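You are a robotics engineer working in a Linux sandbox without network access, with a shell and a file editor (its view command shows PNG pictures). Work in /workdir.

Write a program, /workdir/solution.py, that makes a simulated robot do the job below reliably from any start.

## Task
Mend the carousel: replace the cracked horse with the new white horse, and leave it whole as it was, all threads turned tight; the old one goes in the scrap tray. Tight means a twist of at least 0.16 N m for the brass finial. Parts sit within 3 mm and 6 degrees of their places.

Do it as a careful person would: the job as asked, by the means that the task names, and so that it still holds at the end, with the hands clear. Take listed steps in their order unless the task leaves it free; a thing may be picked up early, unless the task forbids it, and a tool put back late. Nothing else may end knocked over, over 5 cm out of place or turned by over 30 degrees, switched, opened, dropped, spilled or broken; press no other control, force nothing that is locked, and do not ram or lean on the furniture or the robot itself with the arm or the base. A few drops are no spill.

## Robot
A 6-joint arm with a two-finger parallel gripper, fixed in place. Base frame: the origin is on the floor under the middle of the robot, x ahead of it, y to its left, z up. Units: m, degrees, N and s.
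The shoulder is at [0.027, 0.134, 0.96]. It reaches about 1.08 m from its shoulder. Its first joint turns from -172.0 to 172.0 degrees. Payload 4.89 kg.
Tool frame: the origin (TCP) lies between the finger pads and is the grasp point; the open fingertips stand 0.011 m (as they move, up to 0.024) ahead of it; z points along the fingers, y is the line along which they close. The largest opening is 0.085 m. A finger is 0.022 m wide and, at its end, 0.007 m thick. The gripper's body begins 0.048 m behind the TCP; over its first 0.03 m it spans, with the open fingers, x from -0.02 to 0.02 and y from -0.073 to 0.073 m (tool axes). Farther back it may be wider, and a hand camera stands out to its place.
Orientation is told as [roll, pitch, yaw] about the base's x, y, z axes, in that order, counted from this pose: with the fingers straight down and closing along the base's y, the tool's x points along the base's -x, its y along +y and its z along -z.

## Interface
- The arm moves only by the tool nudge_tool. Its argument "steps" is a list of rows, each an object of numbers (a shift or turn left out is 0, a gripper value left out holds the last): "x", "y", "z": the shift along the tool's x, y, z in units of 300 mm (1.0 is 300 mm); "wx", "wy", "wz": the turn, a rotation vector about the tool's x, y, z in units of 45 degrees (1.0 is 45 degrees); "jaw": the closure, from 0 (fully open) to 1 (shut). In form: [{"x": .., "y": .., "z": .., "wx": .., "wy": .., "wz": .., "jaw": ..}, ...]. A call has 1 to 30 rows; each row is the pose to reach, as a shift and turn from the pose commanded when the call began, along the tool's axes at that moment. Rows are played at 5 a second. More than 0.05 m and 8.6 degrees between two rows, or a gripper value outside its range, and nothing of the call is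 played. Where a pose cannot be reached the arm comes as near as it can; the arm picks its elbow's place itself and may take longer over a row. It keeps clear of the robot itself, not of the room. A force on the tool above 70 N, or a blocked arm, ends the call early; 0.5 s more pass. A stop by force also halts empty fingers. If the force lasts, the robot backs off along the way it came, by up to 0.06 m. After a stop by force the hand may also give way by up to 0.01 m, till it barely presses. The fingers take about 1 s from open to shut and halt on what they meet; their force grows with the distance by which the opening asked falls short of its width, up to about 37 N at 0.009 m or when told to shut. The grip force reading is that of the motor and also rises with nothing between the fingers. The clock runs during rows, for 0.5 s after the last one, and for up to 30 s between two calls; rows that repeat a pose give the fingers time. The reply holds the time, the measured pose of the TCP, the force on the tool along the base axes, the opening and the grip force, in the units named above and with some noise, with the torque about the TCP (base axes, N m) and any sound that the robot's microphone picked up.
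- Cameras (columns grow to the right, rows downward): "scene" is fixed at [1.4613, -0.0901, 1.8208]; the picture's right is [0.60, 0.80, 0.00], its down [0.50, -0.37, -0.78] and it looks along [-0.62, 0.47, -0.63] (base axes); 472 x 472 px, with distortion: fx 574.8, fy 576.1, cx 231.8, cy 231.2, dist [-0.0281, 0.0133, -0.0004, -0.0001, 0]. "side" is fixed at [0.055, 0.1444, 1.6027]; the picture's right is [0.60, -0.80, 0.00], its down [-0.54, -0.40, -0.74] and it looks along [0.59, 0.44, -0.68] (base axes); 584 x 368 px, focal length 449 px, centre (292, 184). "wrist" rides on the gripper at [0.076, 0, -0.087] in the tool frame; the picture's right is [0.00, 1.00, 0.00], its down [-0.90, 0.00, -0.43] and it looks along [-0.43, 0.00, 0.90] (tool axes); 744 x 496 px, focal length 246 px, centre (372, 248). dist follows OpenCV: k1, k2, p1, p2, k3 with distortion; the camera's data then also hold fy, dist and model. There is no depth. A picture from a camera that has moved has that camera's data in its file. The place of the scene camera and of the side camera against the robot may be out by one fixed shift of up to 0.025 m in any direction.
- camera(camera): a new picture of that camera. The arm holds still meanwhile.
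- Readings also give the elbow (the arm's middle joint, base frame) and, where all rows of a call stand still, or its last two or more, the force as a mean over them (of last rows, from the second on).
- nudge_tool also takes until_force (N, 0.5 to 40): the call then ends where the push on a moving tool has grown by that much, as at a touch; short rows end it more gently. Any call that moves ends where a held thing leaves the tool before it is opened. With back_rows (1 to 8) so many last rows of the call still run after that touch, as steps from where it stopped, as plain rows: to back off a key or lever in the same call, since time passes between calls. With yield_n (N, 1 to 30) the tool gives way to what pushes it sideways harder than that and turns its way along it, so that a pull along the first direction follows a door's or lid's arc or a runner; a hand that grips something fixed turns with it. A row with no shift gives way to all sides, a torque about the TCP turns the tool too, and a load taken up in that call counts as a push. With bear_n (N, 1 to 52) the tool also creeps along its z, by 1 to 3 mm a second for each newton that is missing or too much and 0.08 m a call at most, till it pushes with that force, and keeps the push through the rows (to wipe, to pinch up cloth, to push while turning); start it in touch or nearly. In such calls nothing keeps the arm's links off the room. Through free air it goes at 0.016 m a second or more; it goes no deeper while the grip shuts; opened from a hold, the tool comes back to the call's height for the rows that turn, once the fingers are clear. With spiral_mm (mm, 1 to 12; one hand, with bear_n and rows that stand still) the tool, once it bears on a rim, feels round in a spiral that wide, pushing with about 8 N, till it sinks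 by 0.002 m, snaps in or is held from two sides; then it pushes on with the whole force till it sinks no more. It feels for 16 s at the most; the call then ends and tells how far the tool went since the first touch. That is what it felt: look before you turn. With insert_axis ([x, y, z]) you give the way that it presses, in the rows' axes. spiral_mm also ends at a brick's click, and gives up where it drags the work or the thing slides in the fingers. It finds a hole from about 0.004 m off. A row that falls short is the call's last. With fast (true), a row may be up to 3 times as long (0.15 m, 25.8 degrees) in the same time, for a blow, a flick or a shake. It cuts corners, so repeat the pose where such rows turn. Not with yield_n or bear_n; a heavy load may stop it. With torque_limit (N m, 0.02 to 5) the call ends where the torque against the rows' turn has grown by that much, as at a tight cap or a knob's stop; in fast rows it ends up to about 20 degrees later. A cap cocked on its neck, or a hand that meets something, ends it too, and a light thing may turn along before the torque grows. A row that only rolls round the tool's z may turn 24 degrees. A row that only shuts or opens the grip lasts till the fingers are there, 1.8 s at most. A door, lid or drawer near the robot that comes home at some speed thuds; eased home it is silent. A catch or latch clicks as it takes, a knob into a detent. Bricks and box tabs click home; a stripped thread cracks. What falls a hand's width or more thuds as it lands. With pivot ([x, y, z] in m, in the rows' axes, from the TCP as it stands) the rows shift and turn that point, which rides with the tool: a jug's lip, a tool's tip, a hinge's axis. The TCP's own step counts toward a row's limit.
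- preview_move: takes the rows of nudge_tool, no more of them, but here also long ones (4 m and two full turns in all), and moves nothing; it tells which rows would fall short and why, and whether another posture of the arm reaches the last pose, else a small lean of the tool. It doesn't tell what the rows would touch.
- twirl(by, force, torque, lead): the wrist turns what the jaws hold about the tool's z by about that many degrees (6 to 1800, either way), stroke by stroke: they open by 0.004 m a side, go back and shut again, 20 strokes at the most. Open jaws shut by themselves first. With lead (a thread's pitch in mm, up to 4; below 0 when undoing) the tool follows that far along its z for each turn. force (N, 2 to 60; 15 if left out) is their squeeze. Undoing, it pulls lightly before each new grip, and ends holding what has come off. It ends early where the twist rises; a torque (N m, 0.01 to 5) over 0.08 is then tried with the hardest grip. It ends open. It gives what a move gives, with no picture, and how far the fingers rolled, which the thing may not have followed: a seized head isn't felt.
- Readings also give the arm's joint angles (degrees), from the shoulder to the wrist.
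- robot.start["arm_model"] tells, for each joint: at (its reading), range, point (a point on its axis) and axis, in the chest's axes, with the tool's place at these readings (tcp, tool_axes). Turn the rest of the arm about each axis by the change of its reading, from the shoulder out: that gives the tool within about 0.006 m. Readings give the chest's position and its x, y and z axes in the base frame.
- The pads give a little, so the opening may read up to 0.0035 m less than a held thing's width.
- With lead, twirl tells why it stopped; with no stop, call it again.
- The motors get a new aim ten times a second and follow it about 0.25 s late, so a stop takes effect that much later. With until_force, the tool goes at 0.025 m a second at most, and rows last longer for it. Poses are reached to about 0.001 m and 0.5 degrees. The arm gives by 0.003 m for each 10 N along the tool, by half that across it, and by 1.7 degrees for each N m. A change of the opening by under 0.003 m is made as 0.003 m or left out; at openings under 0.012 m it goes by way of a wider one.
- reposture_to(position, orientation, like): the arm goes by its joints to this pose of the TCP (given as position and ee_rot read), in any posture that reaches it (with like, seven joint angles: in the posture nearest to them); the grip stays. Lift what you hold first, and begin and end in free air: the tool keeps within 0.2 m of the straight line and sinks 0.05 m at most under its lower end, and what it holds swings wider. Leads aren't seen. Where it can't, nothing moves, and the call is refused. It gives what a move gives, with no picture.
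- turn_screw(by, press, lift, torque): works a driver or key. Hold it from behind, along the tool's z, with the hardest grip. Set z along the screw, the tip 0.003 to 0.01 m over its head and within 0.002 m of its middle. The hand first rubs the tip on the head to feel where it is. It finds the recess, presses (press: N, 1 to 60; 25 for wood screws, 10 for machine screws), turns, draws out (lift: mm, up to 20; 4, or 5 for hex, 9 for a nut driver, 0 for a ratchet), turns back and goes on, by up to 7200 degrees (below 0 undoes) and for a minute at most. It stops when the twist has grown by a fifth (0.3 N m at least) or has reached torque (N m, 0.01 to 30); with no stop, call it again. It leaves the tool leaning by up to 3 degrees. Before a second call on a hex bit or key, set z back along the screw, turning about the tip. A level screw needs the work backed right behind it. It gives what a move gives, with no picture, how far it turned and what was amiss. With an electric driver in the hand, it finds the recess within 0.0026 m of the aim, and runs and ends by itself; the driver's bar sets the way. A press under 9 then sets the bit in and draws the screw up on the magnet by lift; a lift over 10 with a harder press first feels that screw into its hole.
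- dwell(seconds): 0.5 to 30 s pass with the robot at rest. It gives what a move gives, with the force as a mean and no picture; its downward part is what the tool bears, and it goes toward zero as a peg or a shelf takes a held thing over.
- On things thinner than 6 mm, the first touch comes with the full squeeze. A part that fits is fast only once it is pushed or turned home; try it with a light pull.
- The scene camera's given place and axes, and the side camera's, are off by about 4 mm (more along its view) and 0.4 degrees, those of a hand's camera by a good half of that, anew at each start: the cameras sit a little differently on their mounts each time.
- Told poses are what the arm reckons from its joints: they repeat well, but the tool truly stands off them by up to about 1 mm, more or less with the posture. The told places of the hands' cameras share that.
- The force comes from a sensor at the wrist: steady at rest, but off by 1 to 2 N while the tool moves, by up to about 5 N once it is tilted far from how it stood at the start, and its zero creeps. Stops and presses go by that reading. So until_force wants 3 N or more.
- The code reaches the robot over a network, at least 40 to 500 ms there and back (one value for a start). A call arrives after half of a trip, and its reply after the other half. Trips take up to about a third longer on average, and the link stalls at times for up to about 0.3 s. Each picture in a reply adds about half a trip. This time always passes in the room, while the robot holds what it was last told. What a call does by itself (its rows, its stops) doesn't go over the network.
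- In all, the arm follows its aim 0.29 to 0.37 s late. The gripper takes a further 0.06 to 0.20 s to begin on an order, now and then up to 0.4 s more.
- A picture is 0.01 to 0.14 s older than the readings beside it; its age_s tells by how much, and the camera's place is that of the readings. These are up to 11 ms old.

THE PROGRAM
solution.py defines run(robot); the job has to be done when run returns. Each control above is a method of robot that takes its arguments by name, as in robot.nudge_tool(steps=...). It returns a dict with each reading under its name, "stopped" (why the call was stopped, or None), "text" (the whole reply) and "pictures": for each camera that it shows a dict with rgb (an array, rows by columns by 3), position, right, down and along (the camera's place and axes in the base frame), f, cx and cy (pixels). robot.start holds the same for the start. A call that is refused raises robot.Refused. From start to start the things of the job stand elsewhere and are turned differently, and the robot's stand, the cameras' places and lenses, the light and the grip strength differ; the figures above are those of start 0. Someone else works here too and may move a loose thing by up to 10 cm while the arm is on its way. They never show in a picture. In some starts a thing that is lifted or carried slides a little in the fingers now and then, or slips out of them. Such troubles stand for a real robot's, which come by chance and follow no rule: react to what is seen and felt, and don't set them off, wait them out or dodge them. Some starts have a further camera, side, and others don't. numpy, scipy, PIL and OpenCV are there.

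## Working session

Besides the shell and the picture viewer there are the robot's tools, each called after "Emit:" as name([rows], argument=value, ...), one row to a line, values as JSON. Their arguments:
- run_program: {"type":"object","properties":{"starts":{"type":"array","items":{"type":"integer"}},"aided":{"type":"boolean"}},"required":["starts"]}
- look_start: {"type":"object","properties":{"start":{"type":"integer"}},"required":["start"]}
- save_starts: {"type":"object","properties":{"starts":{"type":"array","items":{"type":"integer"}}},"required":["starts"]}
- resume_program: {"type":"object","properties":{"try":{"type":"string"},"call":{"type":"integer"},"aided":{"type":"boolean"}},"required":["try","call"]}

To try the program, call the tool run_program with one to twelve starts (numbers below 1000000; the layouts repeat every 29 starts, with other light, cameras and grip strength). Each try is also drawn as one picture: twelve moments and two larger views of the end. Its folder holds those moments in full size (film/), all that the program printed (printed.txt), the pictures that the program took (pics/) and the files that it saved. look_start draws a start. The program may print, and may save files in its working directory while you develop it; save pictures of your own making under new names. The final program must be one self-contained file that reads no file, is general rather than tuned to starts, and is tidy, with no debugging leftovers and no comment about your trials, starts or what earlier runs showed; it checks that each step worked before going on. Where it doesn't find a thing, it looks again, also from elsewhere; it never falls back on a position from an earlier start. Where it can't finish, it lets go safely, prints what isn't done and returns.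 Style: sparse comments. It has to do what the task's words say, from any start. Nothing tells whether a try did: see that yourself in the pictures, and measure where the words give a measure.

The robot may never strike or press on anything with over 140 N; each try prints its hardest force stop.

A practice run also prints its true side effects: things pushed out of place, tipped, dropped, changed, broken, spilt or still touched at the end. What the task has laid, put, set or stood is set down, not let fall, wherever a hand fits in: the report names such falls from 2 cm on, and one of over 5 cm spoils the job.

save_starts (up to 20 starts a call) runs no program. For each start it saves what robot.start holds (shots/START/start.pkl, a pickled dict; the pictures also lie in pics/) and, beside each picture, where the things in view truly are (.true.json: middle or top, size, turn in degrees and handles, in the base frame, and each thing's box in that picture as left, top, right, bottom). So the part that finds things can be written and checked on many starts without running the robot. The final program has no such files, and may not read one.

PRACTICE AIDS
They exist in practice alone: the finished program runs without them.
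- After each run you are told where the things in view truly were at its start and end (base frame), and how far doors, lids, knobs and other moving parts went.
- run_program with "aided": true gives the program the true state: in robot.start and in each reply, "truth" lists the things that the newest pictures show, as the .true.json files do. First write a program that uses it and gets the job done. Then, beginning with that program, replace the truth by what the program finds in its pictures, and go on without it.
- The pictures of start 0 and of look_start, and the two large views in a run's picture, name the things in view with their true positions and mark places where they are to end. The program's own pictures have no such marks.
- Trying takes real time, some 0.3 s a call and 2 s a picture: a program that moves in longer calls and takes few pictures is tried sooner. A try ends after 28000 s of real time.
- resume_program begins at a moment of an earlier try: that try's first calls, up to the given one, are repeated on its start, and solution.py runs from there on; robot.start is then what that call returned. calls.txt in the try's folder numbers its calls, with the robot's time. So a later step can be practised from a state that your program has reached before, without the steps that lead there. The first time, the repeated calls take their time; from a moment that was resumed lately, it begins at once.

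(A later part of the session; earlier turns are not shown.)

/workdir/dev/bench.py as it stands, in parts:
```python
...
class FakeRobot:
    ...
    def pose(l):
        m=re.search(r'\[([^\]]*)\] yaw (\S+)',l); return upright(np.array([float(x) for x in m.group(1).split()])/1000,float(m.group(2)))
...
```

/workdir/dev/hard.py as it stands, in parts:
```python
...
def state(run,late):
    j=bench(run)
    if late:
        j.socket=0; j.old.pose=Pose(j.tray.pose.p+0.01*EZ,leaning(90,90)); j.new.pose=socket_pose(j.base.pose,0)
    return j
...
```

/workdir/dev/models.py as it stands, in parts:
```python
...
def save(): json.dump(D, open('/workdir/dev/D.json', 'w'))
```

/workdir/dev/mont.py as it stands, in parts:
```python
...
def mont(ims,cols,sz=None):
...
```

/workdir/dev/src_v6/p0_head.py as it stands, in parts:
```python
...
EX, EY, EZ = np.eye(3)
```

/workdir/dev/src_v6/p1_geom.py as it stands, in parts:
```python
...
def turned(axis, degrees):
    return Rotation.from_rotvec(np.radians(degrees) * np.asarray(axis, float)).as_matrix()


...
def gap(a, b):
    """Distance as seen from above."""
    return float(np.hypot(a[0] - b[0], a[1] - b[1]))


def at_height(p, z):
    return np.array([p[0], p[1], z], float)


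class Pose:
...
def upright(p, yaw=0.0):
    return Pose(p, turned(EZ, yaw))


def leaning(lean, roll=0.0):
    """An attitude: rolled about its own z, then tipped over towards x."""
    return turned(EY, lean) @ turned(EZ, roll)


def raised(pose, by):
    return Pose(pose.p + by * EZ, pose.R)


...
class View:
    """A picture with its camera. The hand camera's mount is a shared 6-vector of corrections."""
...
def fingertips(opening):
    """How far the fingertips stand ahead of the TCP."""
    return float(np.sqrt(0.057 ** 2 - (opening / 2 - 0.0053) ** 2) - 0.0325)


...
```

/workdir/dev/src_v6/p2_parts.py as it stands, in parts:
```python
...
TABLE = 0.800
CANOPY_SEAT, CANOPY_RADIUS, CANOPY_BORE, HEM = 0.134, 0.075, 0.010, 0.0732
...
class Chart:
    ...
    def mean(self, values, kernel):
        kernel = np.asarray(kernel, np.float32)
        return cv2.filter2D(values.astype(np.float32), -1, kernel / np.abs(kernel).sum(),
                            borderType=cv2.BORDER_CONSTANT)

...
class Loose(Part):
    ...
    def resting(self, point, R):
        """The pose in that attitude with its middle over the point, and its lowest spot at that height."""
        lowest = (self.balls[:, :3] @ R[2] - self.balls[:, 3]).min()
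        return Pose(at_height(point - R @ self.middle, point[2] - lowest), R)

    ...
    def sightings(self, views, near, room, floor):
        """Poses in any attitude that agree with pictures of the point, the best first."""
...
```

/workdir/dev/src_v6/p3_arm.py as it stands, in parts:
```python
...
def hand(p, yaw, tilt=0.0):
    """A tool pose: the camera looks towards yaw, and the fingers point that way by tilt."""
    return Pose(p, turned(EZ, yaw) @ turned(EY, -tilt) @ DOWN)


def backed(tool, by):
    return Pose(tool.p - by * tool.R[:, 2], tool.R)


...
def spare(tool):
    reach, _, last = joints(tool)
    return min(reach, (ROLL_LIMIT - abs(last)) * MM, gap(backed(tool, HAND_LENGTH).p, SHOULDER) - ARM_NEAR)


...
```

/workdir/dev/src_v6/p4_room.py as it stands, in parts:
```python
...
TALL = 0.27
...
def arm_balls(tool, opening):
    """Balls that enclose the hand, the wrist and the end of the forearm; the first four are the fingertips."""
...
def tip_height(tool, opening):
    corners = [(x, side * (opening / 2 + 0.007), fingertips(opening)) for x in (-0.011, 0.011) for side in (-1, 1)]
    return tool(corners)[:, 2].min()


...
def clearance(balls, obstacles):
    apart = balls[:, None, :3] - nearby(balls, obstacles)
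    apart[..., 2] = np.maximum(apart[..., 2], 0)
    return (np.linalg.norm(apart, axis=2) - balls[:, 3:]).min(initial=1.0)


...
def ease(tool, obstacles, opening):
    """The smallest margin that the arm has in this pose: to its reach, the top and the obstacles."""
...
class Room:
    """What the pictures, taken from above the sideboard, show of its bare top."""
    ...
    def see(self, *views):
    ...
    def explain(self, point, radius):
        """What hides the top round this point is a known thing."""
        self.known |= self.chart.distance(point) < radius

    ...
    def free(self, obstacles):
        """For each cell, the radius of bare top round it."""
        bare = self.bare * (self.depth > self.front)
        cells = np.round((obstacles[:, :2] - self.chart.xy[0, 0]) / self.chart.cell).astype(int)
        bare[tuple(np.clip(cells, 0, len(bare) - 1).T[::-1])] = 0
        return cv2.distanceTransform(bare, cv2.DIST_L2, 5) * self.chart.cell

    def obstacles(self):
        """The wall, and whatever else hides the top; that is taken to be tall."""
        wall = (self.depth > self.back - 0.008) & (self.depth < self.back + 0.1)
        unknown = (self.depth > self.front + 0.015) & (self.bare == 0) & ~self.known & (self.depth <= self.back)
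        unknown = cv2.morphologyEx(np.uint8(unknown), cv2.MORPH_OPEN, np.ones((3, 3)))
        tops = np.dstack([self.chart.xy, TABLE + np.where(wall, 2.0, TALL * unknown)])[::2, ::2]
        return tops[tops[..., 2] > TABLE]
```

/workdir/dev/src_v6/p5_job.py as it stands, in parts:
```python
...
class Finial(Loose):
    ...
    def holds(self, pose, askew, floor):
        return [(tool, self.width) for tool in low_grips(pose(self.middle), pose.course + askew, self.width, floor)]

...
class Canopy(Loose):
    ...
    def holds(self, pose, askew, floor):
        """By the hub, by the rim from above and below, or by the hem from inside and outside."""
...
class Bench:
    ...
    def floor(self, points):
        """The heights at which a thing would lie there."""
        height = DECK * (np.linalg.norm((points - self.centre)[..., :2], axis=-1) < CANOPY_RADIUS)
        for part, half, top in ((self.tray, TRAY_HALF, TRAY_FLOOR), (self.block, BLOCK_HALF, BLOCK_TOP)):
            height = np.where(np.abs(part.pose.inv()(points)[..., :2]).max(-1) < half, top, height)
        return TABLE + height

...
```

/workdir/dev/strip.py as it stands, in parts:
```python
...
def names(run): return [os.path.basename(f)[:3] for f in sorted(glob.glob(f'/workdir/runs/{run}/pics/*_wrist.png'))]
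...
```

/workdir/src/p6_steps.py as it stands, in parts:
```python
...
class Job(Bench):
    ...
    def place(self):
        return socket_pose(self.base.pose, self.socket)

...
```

```bash
cd /workdir; cat > dev/wall.py <<'EOF'
from dev.strip import *
class FakeRobot:
    start=dict(width=0.085,position=[0.4167,0.2269,1.2577],ee_rot=[0,0,0],stopped=None)
def job(run,centre,yaw,tray,block,socket=3):
    j=Job(FakeRobot()); N=names(run)[1:6]; V=[View(pic(run,n)[0],0.045 if k else 0.085) for k,n in enumerate(N)]
    j.centre=at_height(centre,TABLE); j.canopy.pose=upright(j.centre+CANOPY_SEAT*EZ,yaw); j.base.pose=upright(j.centre,yaw)
    j.tray.pose=upright(at_height(tray,TABLE)); j.block.pose=upright(at_height(block,TABLE),block[2])
    j.room=Room(V[2:],j.centre); j.room.see(*V[:2])
    for point, radius in ((j.centre, 0.13), (j.tray.pose.p, 0.15), (j.block.pose.p, 0.1)): j.room.explain(point, radius)
    j.socket=socket; j.old.pose=Pose(j.tray.pose.p+0.01*EZ,leaning(90,90)); j.new.pose=j.place()
    return j
def fin(j,x,y,lean,course):
    j.finial.pose=j.finial.resting(np.array([x/1000,y/1000,TABLE]),turned(EZ,course)@leaning(lean))
    p=j.finial.pose; p.p[:2]+=np.array([x,y])/1000-p(0.015*EZ)[:2]; return p
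if __name__=='__main__':
    run='046_start4046'; j=job(run,(0.424,0.555),14,(0.205,0.565),(0.59,0.492,2))
    print(j.room.facing,j.room.front,j.room.back)
    V=[View(pic(run,n)[0],0.045) for n in ('291','293','295')]
    j.finial.pose=upright((0.332,0.799,0.8))
    f=j.finial.sightings(V,np.array([0.332,0.799,0.81]),j.room,j.floor)[0]; print(ps(f),f.course)
    j.finial.pose=p=f; ob=j.obstacles(j.finial); best=[]
    for askew in j.finial.askews:
        for k,(tool,span) in enumerate(j.finial.holds(p,askew,j.floor)):
            b=arm_balls(tool,span+0.014); cl=[clearance(b[i:i+1],ob) for i in range(len(b))]
            best.append((round(1000*min(ease(backed(tool,by),ob,span+0.014) for by in (0,0.03))),askew,k,'spare %.0f'%(1000*spare(tool)),'table %.0f'%(1000*((b[4:,2]-b[4:,3]).min()-TABLE)),'ball',int(np.argmin(cl)),round(1000*min(cl)),np.round(tool.R[:,2],2)))
    [print('   ',b) for b in sorted(best,key=lambda b:-b[0])[:8]]
    im=np.full((660,900,3),255,np.uint8); T=lambda q:(int((q[0]+0.1)*1000),int((1.03-q[1])*1000))
    for q in ob[np.argsort(ob[:,2])]:
        h=min((q[2]-TABLE)/0.27,1); cv2.circle(im,T(q),3,(int(255*(1-h)),100,int(255*h)),-1)
    cv2.circle(im,T(p.p),12,(0,0,0),2); cv2.imwrite('/tmp/a.png',im)
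EOF
python3 dev/wall.py
```

```text
89.49296569824219 0.43174417418143235 0.8494269617638025
[344.24 805.44 819.73] yaw -174.55 lean 125.38 sup 0.64 -146.42517946446597
    (-8, 0, 2, 'spare 139', 'table 19', 'ball', 16, -8, array([ 0.42,  0.28, -0.87]))
    (-8, 0, 3, 'spare 141', 'table 17', 'ball', 16, -8, array([ 0.56,  0.37, -0.74]))
    (-9, 0, 4, 'spare 18', 'table 20', 'ball', 6, -9, array([ 0.28,  0.19, -0.94]))
    (-11, 0, 0, 'spare 16', 'table 17', 'ball', 16, -11, array([ 0.54,  0.36, -0.77]))
    (-13, -55, 7, 'spare 59', 'table 19', 'ball', 6, -13, array([-0.47,  0.18, -0.87]))
    (-17, 0, 1, 'spare 11', 'table 14', 'ball', 15, -17, array([ 0.68,  0.45, -0.57]))
    (-17, -55, 8, 'spare 62', 'table 20', 'ball', 9, -17, array([-0.32,  0.12, -0.94]))
    (-22, -25, 0, 'spare 44', 'table 17', 'ball', 6, -22, array([ 0.64,  0.1 , -0.77]))
```

View /tmp/a.png

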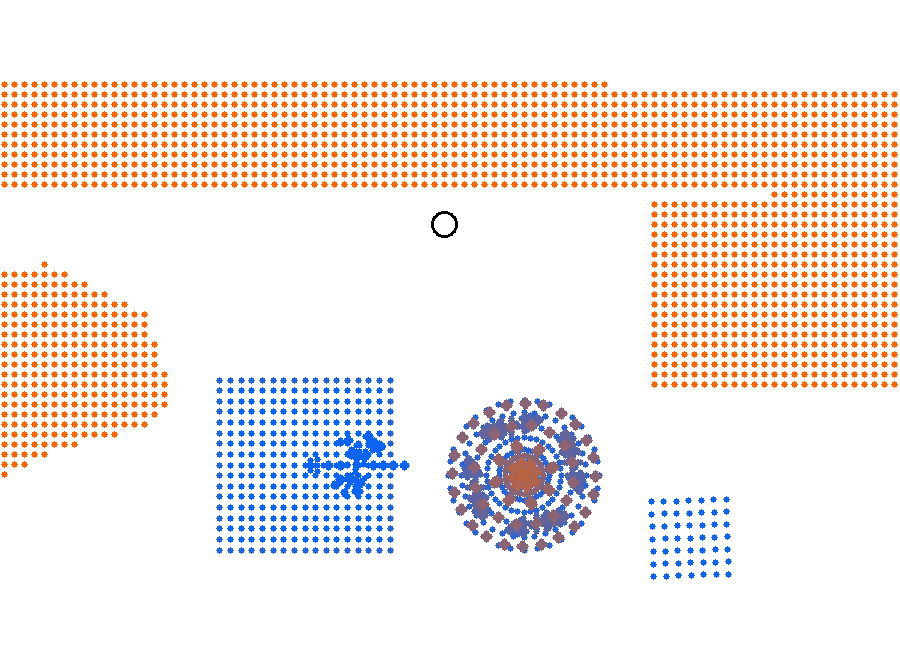

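```bash
cd /workdir; cat dev/hard2.py; cat dev/data.py | head -30; cat dev/drops.py | head -40
```

```text
from dev.hard import *
import time
for run,*c in CASES:
    j=state(run,True); p=fin(j,*c); part=j.finial; t=time.time()
    goals=j.parked(part,part.standing()); stops=list(j.stops(part,goals)); ob=j.obstacles(part)
    print(run,c,'goals',len(goals),'stops',len(stops),sorted({round(s.course) for s in stops}),'%.1f'%(time.time()-t))
    for askew in part.askews:
        for k,(tool,span) in enumerate(part.holds(p,askew,j.floor)):
            e=min(ease(backed(tool,by),ob,span+0.014) for by in (0,0.03))
            if e>-0.004:
                h=p.inv()@tool
                print('   ',askew,k,'%.0f'%(1000*e),'goal %.0f'%(1000*max(ease(g@h,ob,span+0.014) for g in goals)),'stop %.0f'%(1000*max([ease(g@h,ob,span+0.014) for g in stops]+[-1])))
from dev.lib import *
import re, ast
KEY = {'canopy': 'striped canopy', 'finial': 'brass finial', 'cracked horse': 'cracked horse', 'new horse': 'white horse'}
def samples(tag, part):
    out=[]
    for d in sorted(glob.glob(f'/workdir/runs/{tag}_*'),key=lambda s:int(s.split('start')[1])):
        run=os.path.basename(d); L=open(d+'/printed.txt').read().split('\n'); cur=None; lastv=None
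        for l in L:
            if l.startswith('LOOK'): lastv=l.split()[1]
            if l.startswith('RESULT '+part):
                m=re.match(r'RESULT .* last \[(.*?)\] centre \[(.*?)\] tray \[(.*?)\] (.*)',l)
                la,c,t=[np.array([float(x) for x in m.group(k).split()]) for k in (1,2,3)]
                cur=dict(run=run,last=la,centre=c,tray=t,true=ast.literal_eval(m.group(4)),over=lastv,near=[]); out.append(cur)
            if l.startswith('DATA '+part): cur['near'].append(l.split()[-1])
    return [s for s in out if s['near']]
def V(run,n): return view(run,n,ld(run,n)['mount'])
def crop(v,p,r,size=200,img=None):
    c=v.project(np.array(p)); d=(np.array(p)-v.eye)@v.axes[2]; h=246*r/d; s=size/2/h
    M=np.array([[s,0,-(c[0]-h)*s],[0,s,-(c[1]-h)*s]])
    im=cv2.warpAffine(np.ascontiguousarray((v.raw if img is None else img)[...,::-1]),M,(size,size),flags=cv2.INTER_CUBIC)[::-1,::-1].copy()
    return im
if __name__=='__main__':
    part=sys.argv[2]; r=float(sys.argv[3]); ims=[]
    for s in samples(sys.argv[1],part):
        for n in ([s['over']]+s['near']+[None]*3)[:4]:
            im=crop(V(s['run'],n),s['true']['centre'],r,160) if n else np.zeros((160,160,3),np.uint8)
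            cv2.putText(im,'%s %s t%d'%(s['run'][9:],n,s['true']['tilt']),(2,12),0,0.4,(0,255,255),1); ims.append(im)
    cv2.imwrite('dev/m1.png',mont(ims,8))
import sys,glob,re,ast
for part in ('finial','cracked horse','new horse','canopy'):
    print('==',part)
    for d in sorted(glob.glob(f'runs/{sys.argv[1]}_*'),key=lambda s:int(s.split('start')[1])):
        L=open(d+'/printed.txt').read().split('\n'); inj='real'
        for l in L:
            if l.startswith('INJECT '+part): inj=l[len('INJECT '+part):].split('[')[0][:50]
            if l.startswith('RESULT '+part):
                m=re.match(r'RESULT .* last \[(.*?)\] centre \[(.*?)\] tray \[(.*?)\] (.*)',l)
                la,c,t=[[float(x) for x in m.group(k).split()] for k in (1,2,3)]; r=ast.literal_eval(m.group(4))
                edge=t[1]-0.13
                print(d[9:].ljust(8),'from edge %3.0f rc %3.0f h %3.0f'%((la[1]-edge)*1000,1000*((la[0]-c[0])**2+(la[1]-c[1])**2)**.5,(la[2]-0.8)*1000), ('-> d(%4.0f %4.0f) z %4.0f tilt %3d edge %3.0f'%((r['centre'][0]-la[0])*1000,(r['centre'][1]-la[1])*1000,(r['centre'][2]-0.8)*1000,r['tilt'],(r['centre'][1]-edge)*1000)) if r else None,inj)
```

```bash
cd /workdir; cat > dev/mc.py <<'EOF'
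from dev.hard import *
import time
from multiprocessing import Pool
RUNS=['038_start2001','036_start2002','036_start2004','036_start2006','038_start2008','038_start2010','038_start2013','031_start73','031_start75','038_start19','028_start80','036_start1997','038_start2000']
def cases(j,n,seed=0):
    rng=np.random.default_rng(seed); free=j.room.free(j.obstacles(j.finial)); out=[]
    while len(out)<n:
        xy=j.centre[:2]+rng.uniform((-0.3,-0.4),(0.25,0.4)); c=np.round((xy-j.room.chart.xy[0,0])/0.005).astype(int)
        if free[c[1],c[0]]>0.011 and gap(xy,j.centre)<0.33: out.append((*(xy*1000),rng.choice([123,123,123,90,0]),rng.uniform(-180,180)))
    return out
def best(holds,ob):
    b=-1
    for tool,span in holds:
        e=ease(tool,ob,span+0.014)
        if e>b: b=max(b,min(e,ease(backed(tool,0.03),ob,span+0.014)-0.006*(e<0)*1+0*e if e<0 else ease(backed(tool,0.03),ob,span+0.014)))
        if b>0.002: break
    return b
def wide(part,p,floor,rolls=(0,),askews=(0,12,-12,25,-25,40,-40,55,-55,72,-72,90)):
    pinch=p(part.middle)
    for askew in askews:
        for roll in rolls:
            for side in (0,180):
                for tilt in (0,15,-15,30,-30,42,-42,55,-55):
                    tool=backed(hand(pinch,p.course+askew+side,tilt)@Pose(0*EZ,turned(EX,roll)),fingertips(part.width)-0.009)
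                    yield raised(tool,max(floor(pinch)+0.002-tip_height(tool,part.width),0)),part.width
def one(run):
    j=state(run,True); part=j.finial; rows=[]
    for c in cases(j,60):
        p=fin(j,*c); ob=j.obstacles(part)
        low=ob.copy(); low[(low[:,0]<j.tray.pose.p[0]-0.05)&(abs(low[:,2]-TABLE-TALL)<1e-6),2]=TABLE+0.1
        now=[h for a in part.askews for h in part.holds(p,a,j.floor)]
        r=[best(now,ob)]
        for H,o in ((now,low),(wide(part,p,j.floor),ob),(wide(part,p,j.floor,(0,15,-15)),ob),(wide(part,p,j.floor,(0,15,-15)),low)):
            r.append(r[0] if r[0]>0.002 else best(H,o))
        rows.append((c[0]-1000*j.centre[0],c[1]-1000*j.centre[1],1000*j.room.back-c[1],*r))
    return rows
if __name__=='__main__':
    with Pool(2) as P: A=np.array(sum(P.map(one,RUNS),[]))
    np.save('/tmp/mc.npy',A); r=np.hypot(A[:,0],A[:,1])
    for name,m in (('all',r>0),('r<110',r<110),('r 110-150',(r>=110)&(r<150)),('wall<40',A[:,2]<40),('wall 40-80',(A[:,2]>=40)&(A[:,2]<80)),('rest',(r>=150)&(A[:,2]>=80))):
        print(name.ljust(12),m.sum(),'stuck: now, low box, wide, wide+roll, all',(A[m,3:]<-0.006).mean(0).round(2))
EOF
time OMP_NUM_THREADS=1 python3 dev/mc.py
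```

```text
all          780 stuck: now, low box, wide, wide+roll, all [0.26 0.26 0.2  0.18 0.18]
r<110        113 stuck: now, low box, wide, wide+roll, all [0.23 0.23 0.16 0.14 0.14]
r 110-150    154 stuck: now, low box, wide, wide+roll, all [0.21 0.21 0.15 0.15 0.15]
wall<40      78 stuck: now, low box, wide, wide+roll, all [0.72 0.72 0.68 0.63 0.63]
wall 40-80   100 stuck: now, low box, wide, wide+roll, all [0.42 0.41 0.32 0.24 0.24]
rest         341 stuck: now, low box, wide, wide+roll, all [0.14 0.14 0.1  0.09 0.09]
real	2m54.450s
user	5m44.263s
sys	0m0.136s
```

```bash
cd /workdir; cat > /tmp/a.py <<'EOF'
from dev.mc import *
A=np.load('/tmp/mc.npy'); ims=[]
for k,run in enumerate(RUNS[:12]):
    j=state(run,True); ob=j.obstacles(j.finial); c=j.centre
    im=np.full((330,480,3),255,np.uint8); T=lambda q:(int((q[0]-c[0]+0.4)*650),int((j.room.back+0.04-q[1])*650))
    for q in ob[np.argsort(ob[:,2])]:
        h=min((q[2]-TABLE)/0.27,1); cv2.circle(im,T(q),2,(int(220-120*h),)*3,-1)
    for r in A[60*k:60*k+60]:
        col=(0,170,0) if r[3]>=-0.006 else (255,120,0) if r[6]>=-0.006 else (0,0,255)
        cv2.circle(im,T(c[:2]+r[:2]/1000),5,col,-1)
    ims.append(im)
cv2.imwrite('/tmp/a.png',mont(ims,4))
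EOF
python3 /tmp/a.py
```

```text
(no output)
```

View /tmp/a.png

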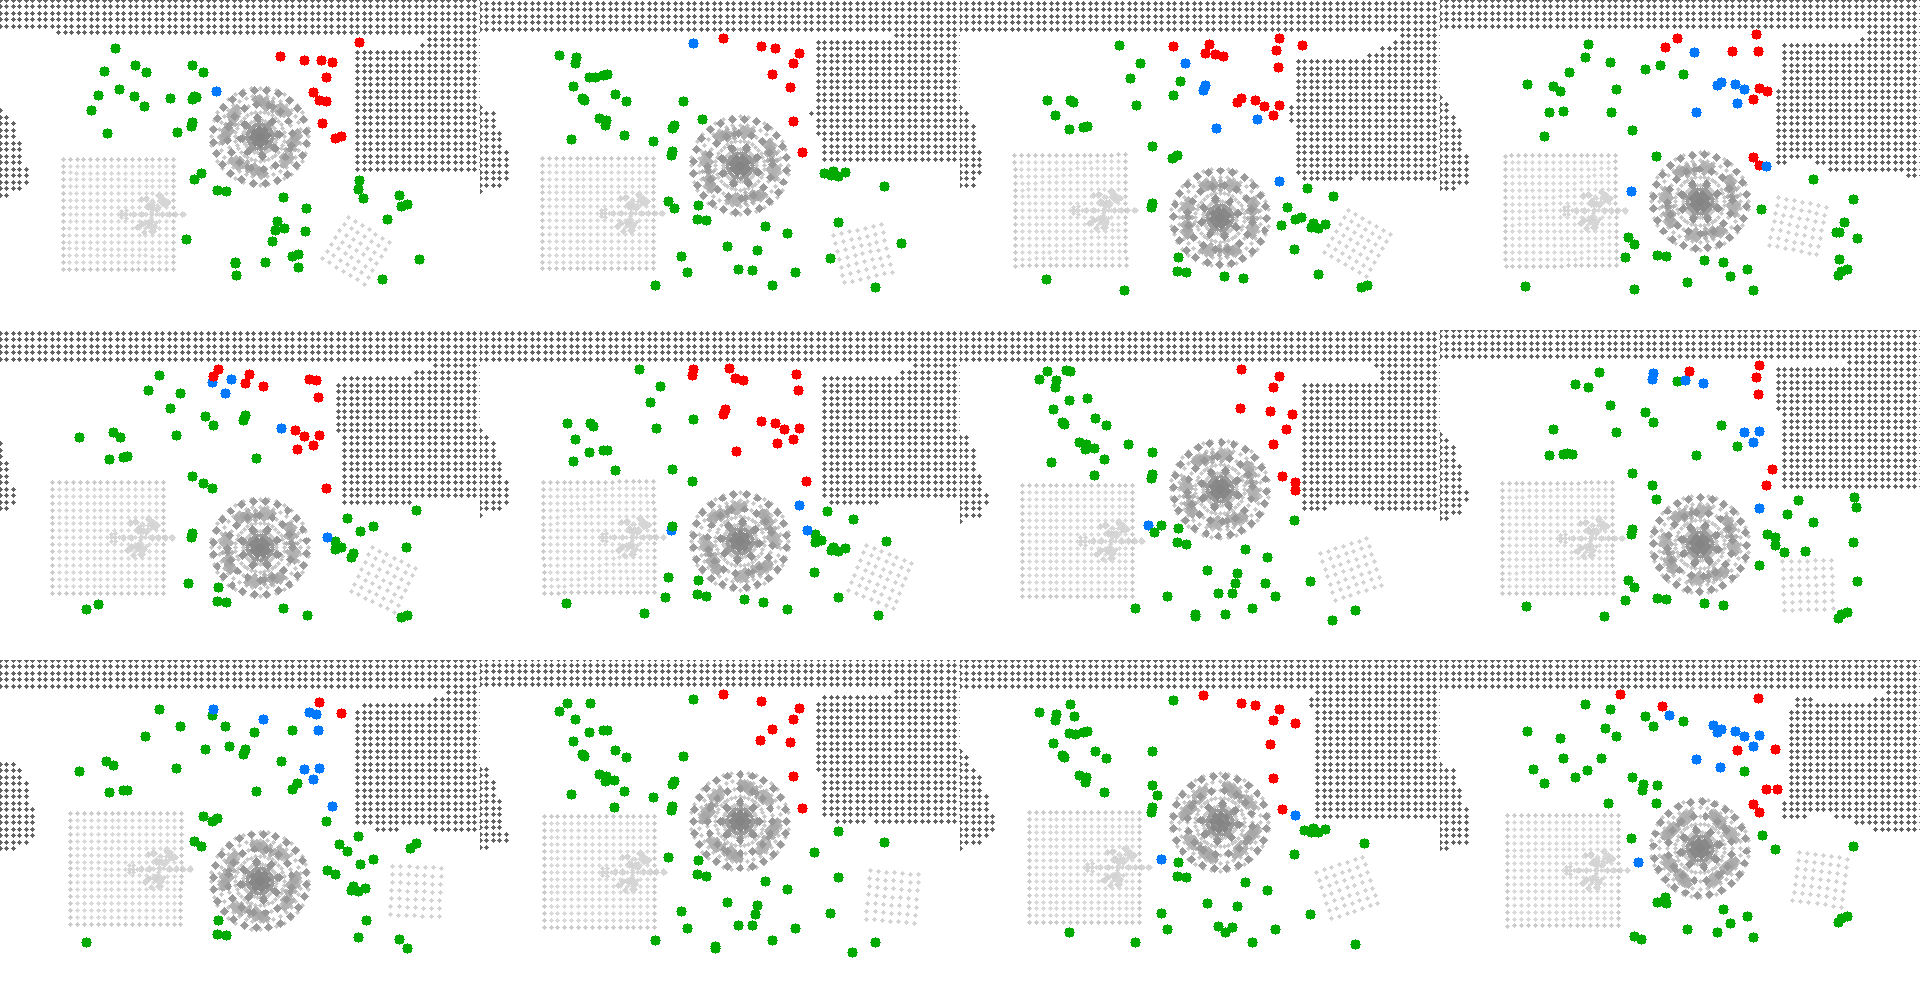

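```bash
cd /workdir; ls; cmp solution.py dev/final_044.py && echo same; wc -l solution.py src/*; python3 dev/lint.py; grep -n "^def \|^class \|^    def " solution.py | head -200
```

```text
__pycache__
dev
pics
runs
shots
solution.py
src
start0
same
  1971 solution.py
    15 src/p0_head.py
   284 src/p1_geom.py
   472 src/p2_parts.py
   150 src/p3_arm.py
   127 src/p4_room.py
   418 src/p5_job.py
   505 src/p6_steps.py
  3942 total
unused run
attrs stored never loaded set()
20:def unit(v):
24:def wrap(angle, period=360.0):
28:def turned(axis, degrees):
32:def heading(degrees):
37:def bearing(v):
41:def gap(a, b):
46:def at_height(p, z):
50:class Pose:
51:    def __init__(self, p, R=None):
55:    def __call__(self, points):
58:    def __matmul__(self, other):
61:    def inv(self):
65:    def yaw(self):
69:    def lean(self):
73:    def course(self):
78:def upright(p, yaw=0.0):
82:def leaning(lean, roll=0.0):
87:def raised(pose, by):
91:def between(start, end):
97:def moved(pose, move):
101:def close(a, b, distance, angle):
108:class View:
111:    def __init__(self, picture, opening=None, mount=None, balance=1.0):
124:    def eye(self):
128:    def axes(self):
131:    def hide_gripper(self, opening):
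146:    def hide(self, points):
151:    def project(self, points):
159:    def sample(self, uv):
170:    def colours(self, points):
178:def fingertips(opening):
191:def edges(points, tangent, outward, channel):
197:def line(a, b, outward, channel, count):
203:def arc(radius, z, channel, angles, outward=None):
208:def half_round(eye, far, count, spread=80):
212:def post(eye, foot, radius, low, high, channel, count):
224:def box(eye, centre, half, low, high, channel, count, yaw=0.0):
240:def find_edges(view, rows, pose, reach):
268:def fit(model, views, guess, slack, reaches=(6, 4, 3, 2, 2), mount_slack=None):
314:def roof_height(radius):
318:def canopy_model(eye):
334:def underside_model(eye):
349:def base_model(eye):
364:def block_model(eye):
368:def tray_model(eye):
372:def outline(eye, limbs, channel):
391:def limbs_of(strands):
414:def horse_model(eye):
421:def finial_model(eye):
435:def rings(*circles):
439:def tagged(points, value):
451:def socket_pose(base, index):
458:def contrast(rgb, a, b):
462:def ramp(value, low, high):
466:class Chart:
469:    def __init__(self, centre, span, cell):
474:    def look(self, view, z):
479:    def distance(self, point):
482:    def offsets(self, radius):
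486:    def mean(self, values, kernel):
491:    def peaks(self, score, apart, least, count=3):
499:def stripe_map(chart, view, z):
512:def bare_table(rgb, seen):
520:def wood(rgb):
524:def brass(rgb):
528:def gold(rgb):
534:def cream(rgb):
538:def coat(rgb):
543:def grey(rgb):
548:def shape_guesses(chart, view, z, stuff, inner, outer, square=False):
563:def canopy_guesses(chart, view):
572:def base_guesses(chart, view):
581:def finial_guesses(chart, view):
585:def block_guesses(chart, view):
589:def tray_guesses(chart, view):
593:def horse_likeness(view, pose):
600:def tanness(view, pose):
610:def stripe_marks(phase):
626:def stained(view, point, grain):
630:    def narrow(values):
641:def agreement(marks, views, places, attitudes):
652:def grounded(height):
657:class Part:
661:    def __init__(self, name, model, guesses=None, period=360.0, least=0.5):
665:    def match(self, view, guess, lean=0.0):
672:    def spot(self, view, centre=None):
686:    def adopt(self, pose):
695:class Loose(Part):
702:    def resting(self, point, R):
707:    def tipped(self, lean):
711:    def squeezed(self, grasp):
715:    def heights(self, places, attitudes, floor):
719:    def evolve(self, stages, seed, leans, floor):
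738:    def sightings(self, views, near, room, floor):
756:    def in_hand(self, view, guess, pinch):
782:class Trouble(Exception):
786:class Lost(Trouble):
790:def hand(p, yaw, tilt=0.0):
795:def backed(tool, by):
799:def outward(point):
803:def joints(tool):
813:def spare(tool):
818:def eased(tool, margin=0.004):
828:def to_state(tool):
836:def from_state(state):
840:def waypoints(poses, pace, swing):
848:class Arm:
851:    def __init__(self, robot):
855:    def note(self, reply, aim=None):
865:    def play(self, moves, opening=None, **options):
874:    def follow(self, poses, pace, opening=None, **options):
883:    def go(self, *poses, pace=0.04, opening=None):
892:    def settle(self, pose):
897:    def touch(self, pose, force=3.0, pace=0.002):
901:    def roll(self, degrees, advance=0.0, step=24.0, **options):
907:    def jaws(self, opening):
910:    def feel(self, seconds=0.5):
915:    def look(self):
930:def disc(point, radius, height):
935:def slab(pose, half, rim, middle):
940:def shell(pose, balls):
945:def placed(pose, balls):
949:def arm_balls(tool, opening):
964:def tip_height(tool, opening):
969:def nearby(balls, obstacles):
974:def clearance(balls, obstacles):
980:def lift_over(balls, obstacles):
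987:def ease(tool, obstacles, opening):
996:class Room:
999:    def __init__(self, views, centre):
1011:    def see(self, *views):
1020:    def explain(self, point, radius):
1024:    def open(self):
1029:    def off_wall(self, tool, balls):
1035:    def free(self, obstacles):
1042:    def obstacles(self):
1060:def finial_grip(point, yaw):
1064:def hub_grip(point, yaw, tilt=15):
1071:def pole_grip(horse, swing, tilt):
1075:def low_grips(pinch, yaw, width, floor):
1083:def rests(part, point, attitudes, yaw):
1088:class Finial(Loose):
1093:    def holds(self, pose, askew, floor):
1096:    def squeezed(self, grasp):
1099:    def lying(self):
1103:    def standing(self):
1108:class Canopy(Loose):
1113:    def holds(self, pose, askew, floor):
1124:    def lying(self):
1127:    def standing(self):
1132:class Horse(Loose):
1138:    def holds(self, pose, askew, floor):
1145:    def squeezed(self, grasp):
1151:    def lying(self):
1157:class Bench:
1160:    def __init__(self, robot):
1173:    def shapes(self, *without):
1186:    def obstacles(self, *without):
1193:    def floor(self, points):
1200:    def parking(self, part, taken=()):
1218:    def parked(self, part, attitudes, taken=(), count=3):
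1228:    def travel(self, target, opening=None, height=CRUISE):
1237:    def carry(self, target):
1255:    def look(self):
1265:    def overviews(self):
1271:    def search(self, part):
1279:    def sight(self, part, stance, opening=None, height=CRUISE):
1291:    def close_ups(self, part, point):
1312:    def locate(self, part):
1333:    def check_grip(self):
1341:    def grip(self, part, tool, span=None):
1358:    def release(self):
1364:    def tool_for(self, place):
1367:    def plan(self, part, pose, goals, askew=0, least=0.002):
1378:    def stops(self, part, goals):
1382:    def pick_up(self, part, goals):
1398:    def reachable(self, goals):
1412:    def lay(self, goal):
1425:    def stand(self, part, taken=()):
1443:    def seat(self, place, depth, holder):
1476:class Job(Bench):
1477:    def __init__(self, robot):
1483:    def survey(self):
1516:    def calibrate(self, views):
1529:    def over_finial(self, yaw):
1532:    def grip_on_rod(self, yaw):
1546:    def regrip(self, yaw, opening):
1560:    def pull_test(self, force):
1571:    def canopy_room(self):
1576:    def retrieve_finial(self):
1580:    def unscrew(self):
1591:    def remove_finial(self):
1602:    def take_finial(self):
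1616:    def over_rod(self):
1627:    def start_thread(self):
1643:    def screw_on(self):
1664:    def tighten(self):
1680:    def take_canopy(self):
1702:    def canopy_sits(self):
1712:    def remove_canopy(self):
```

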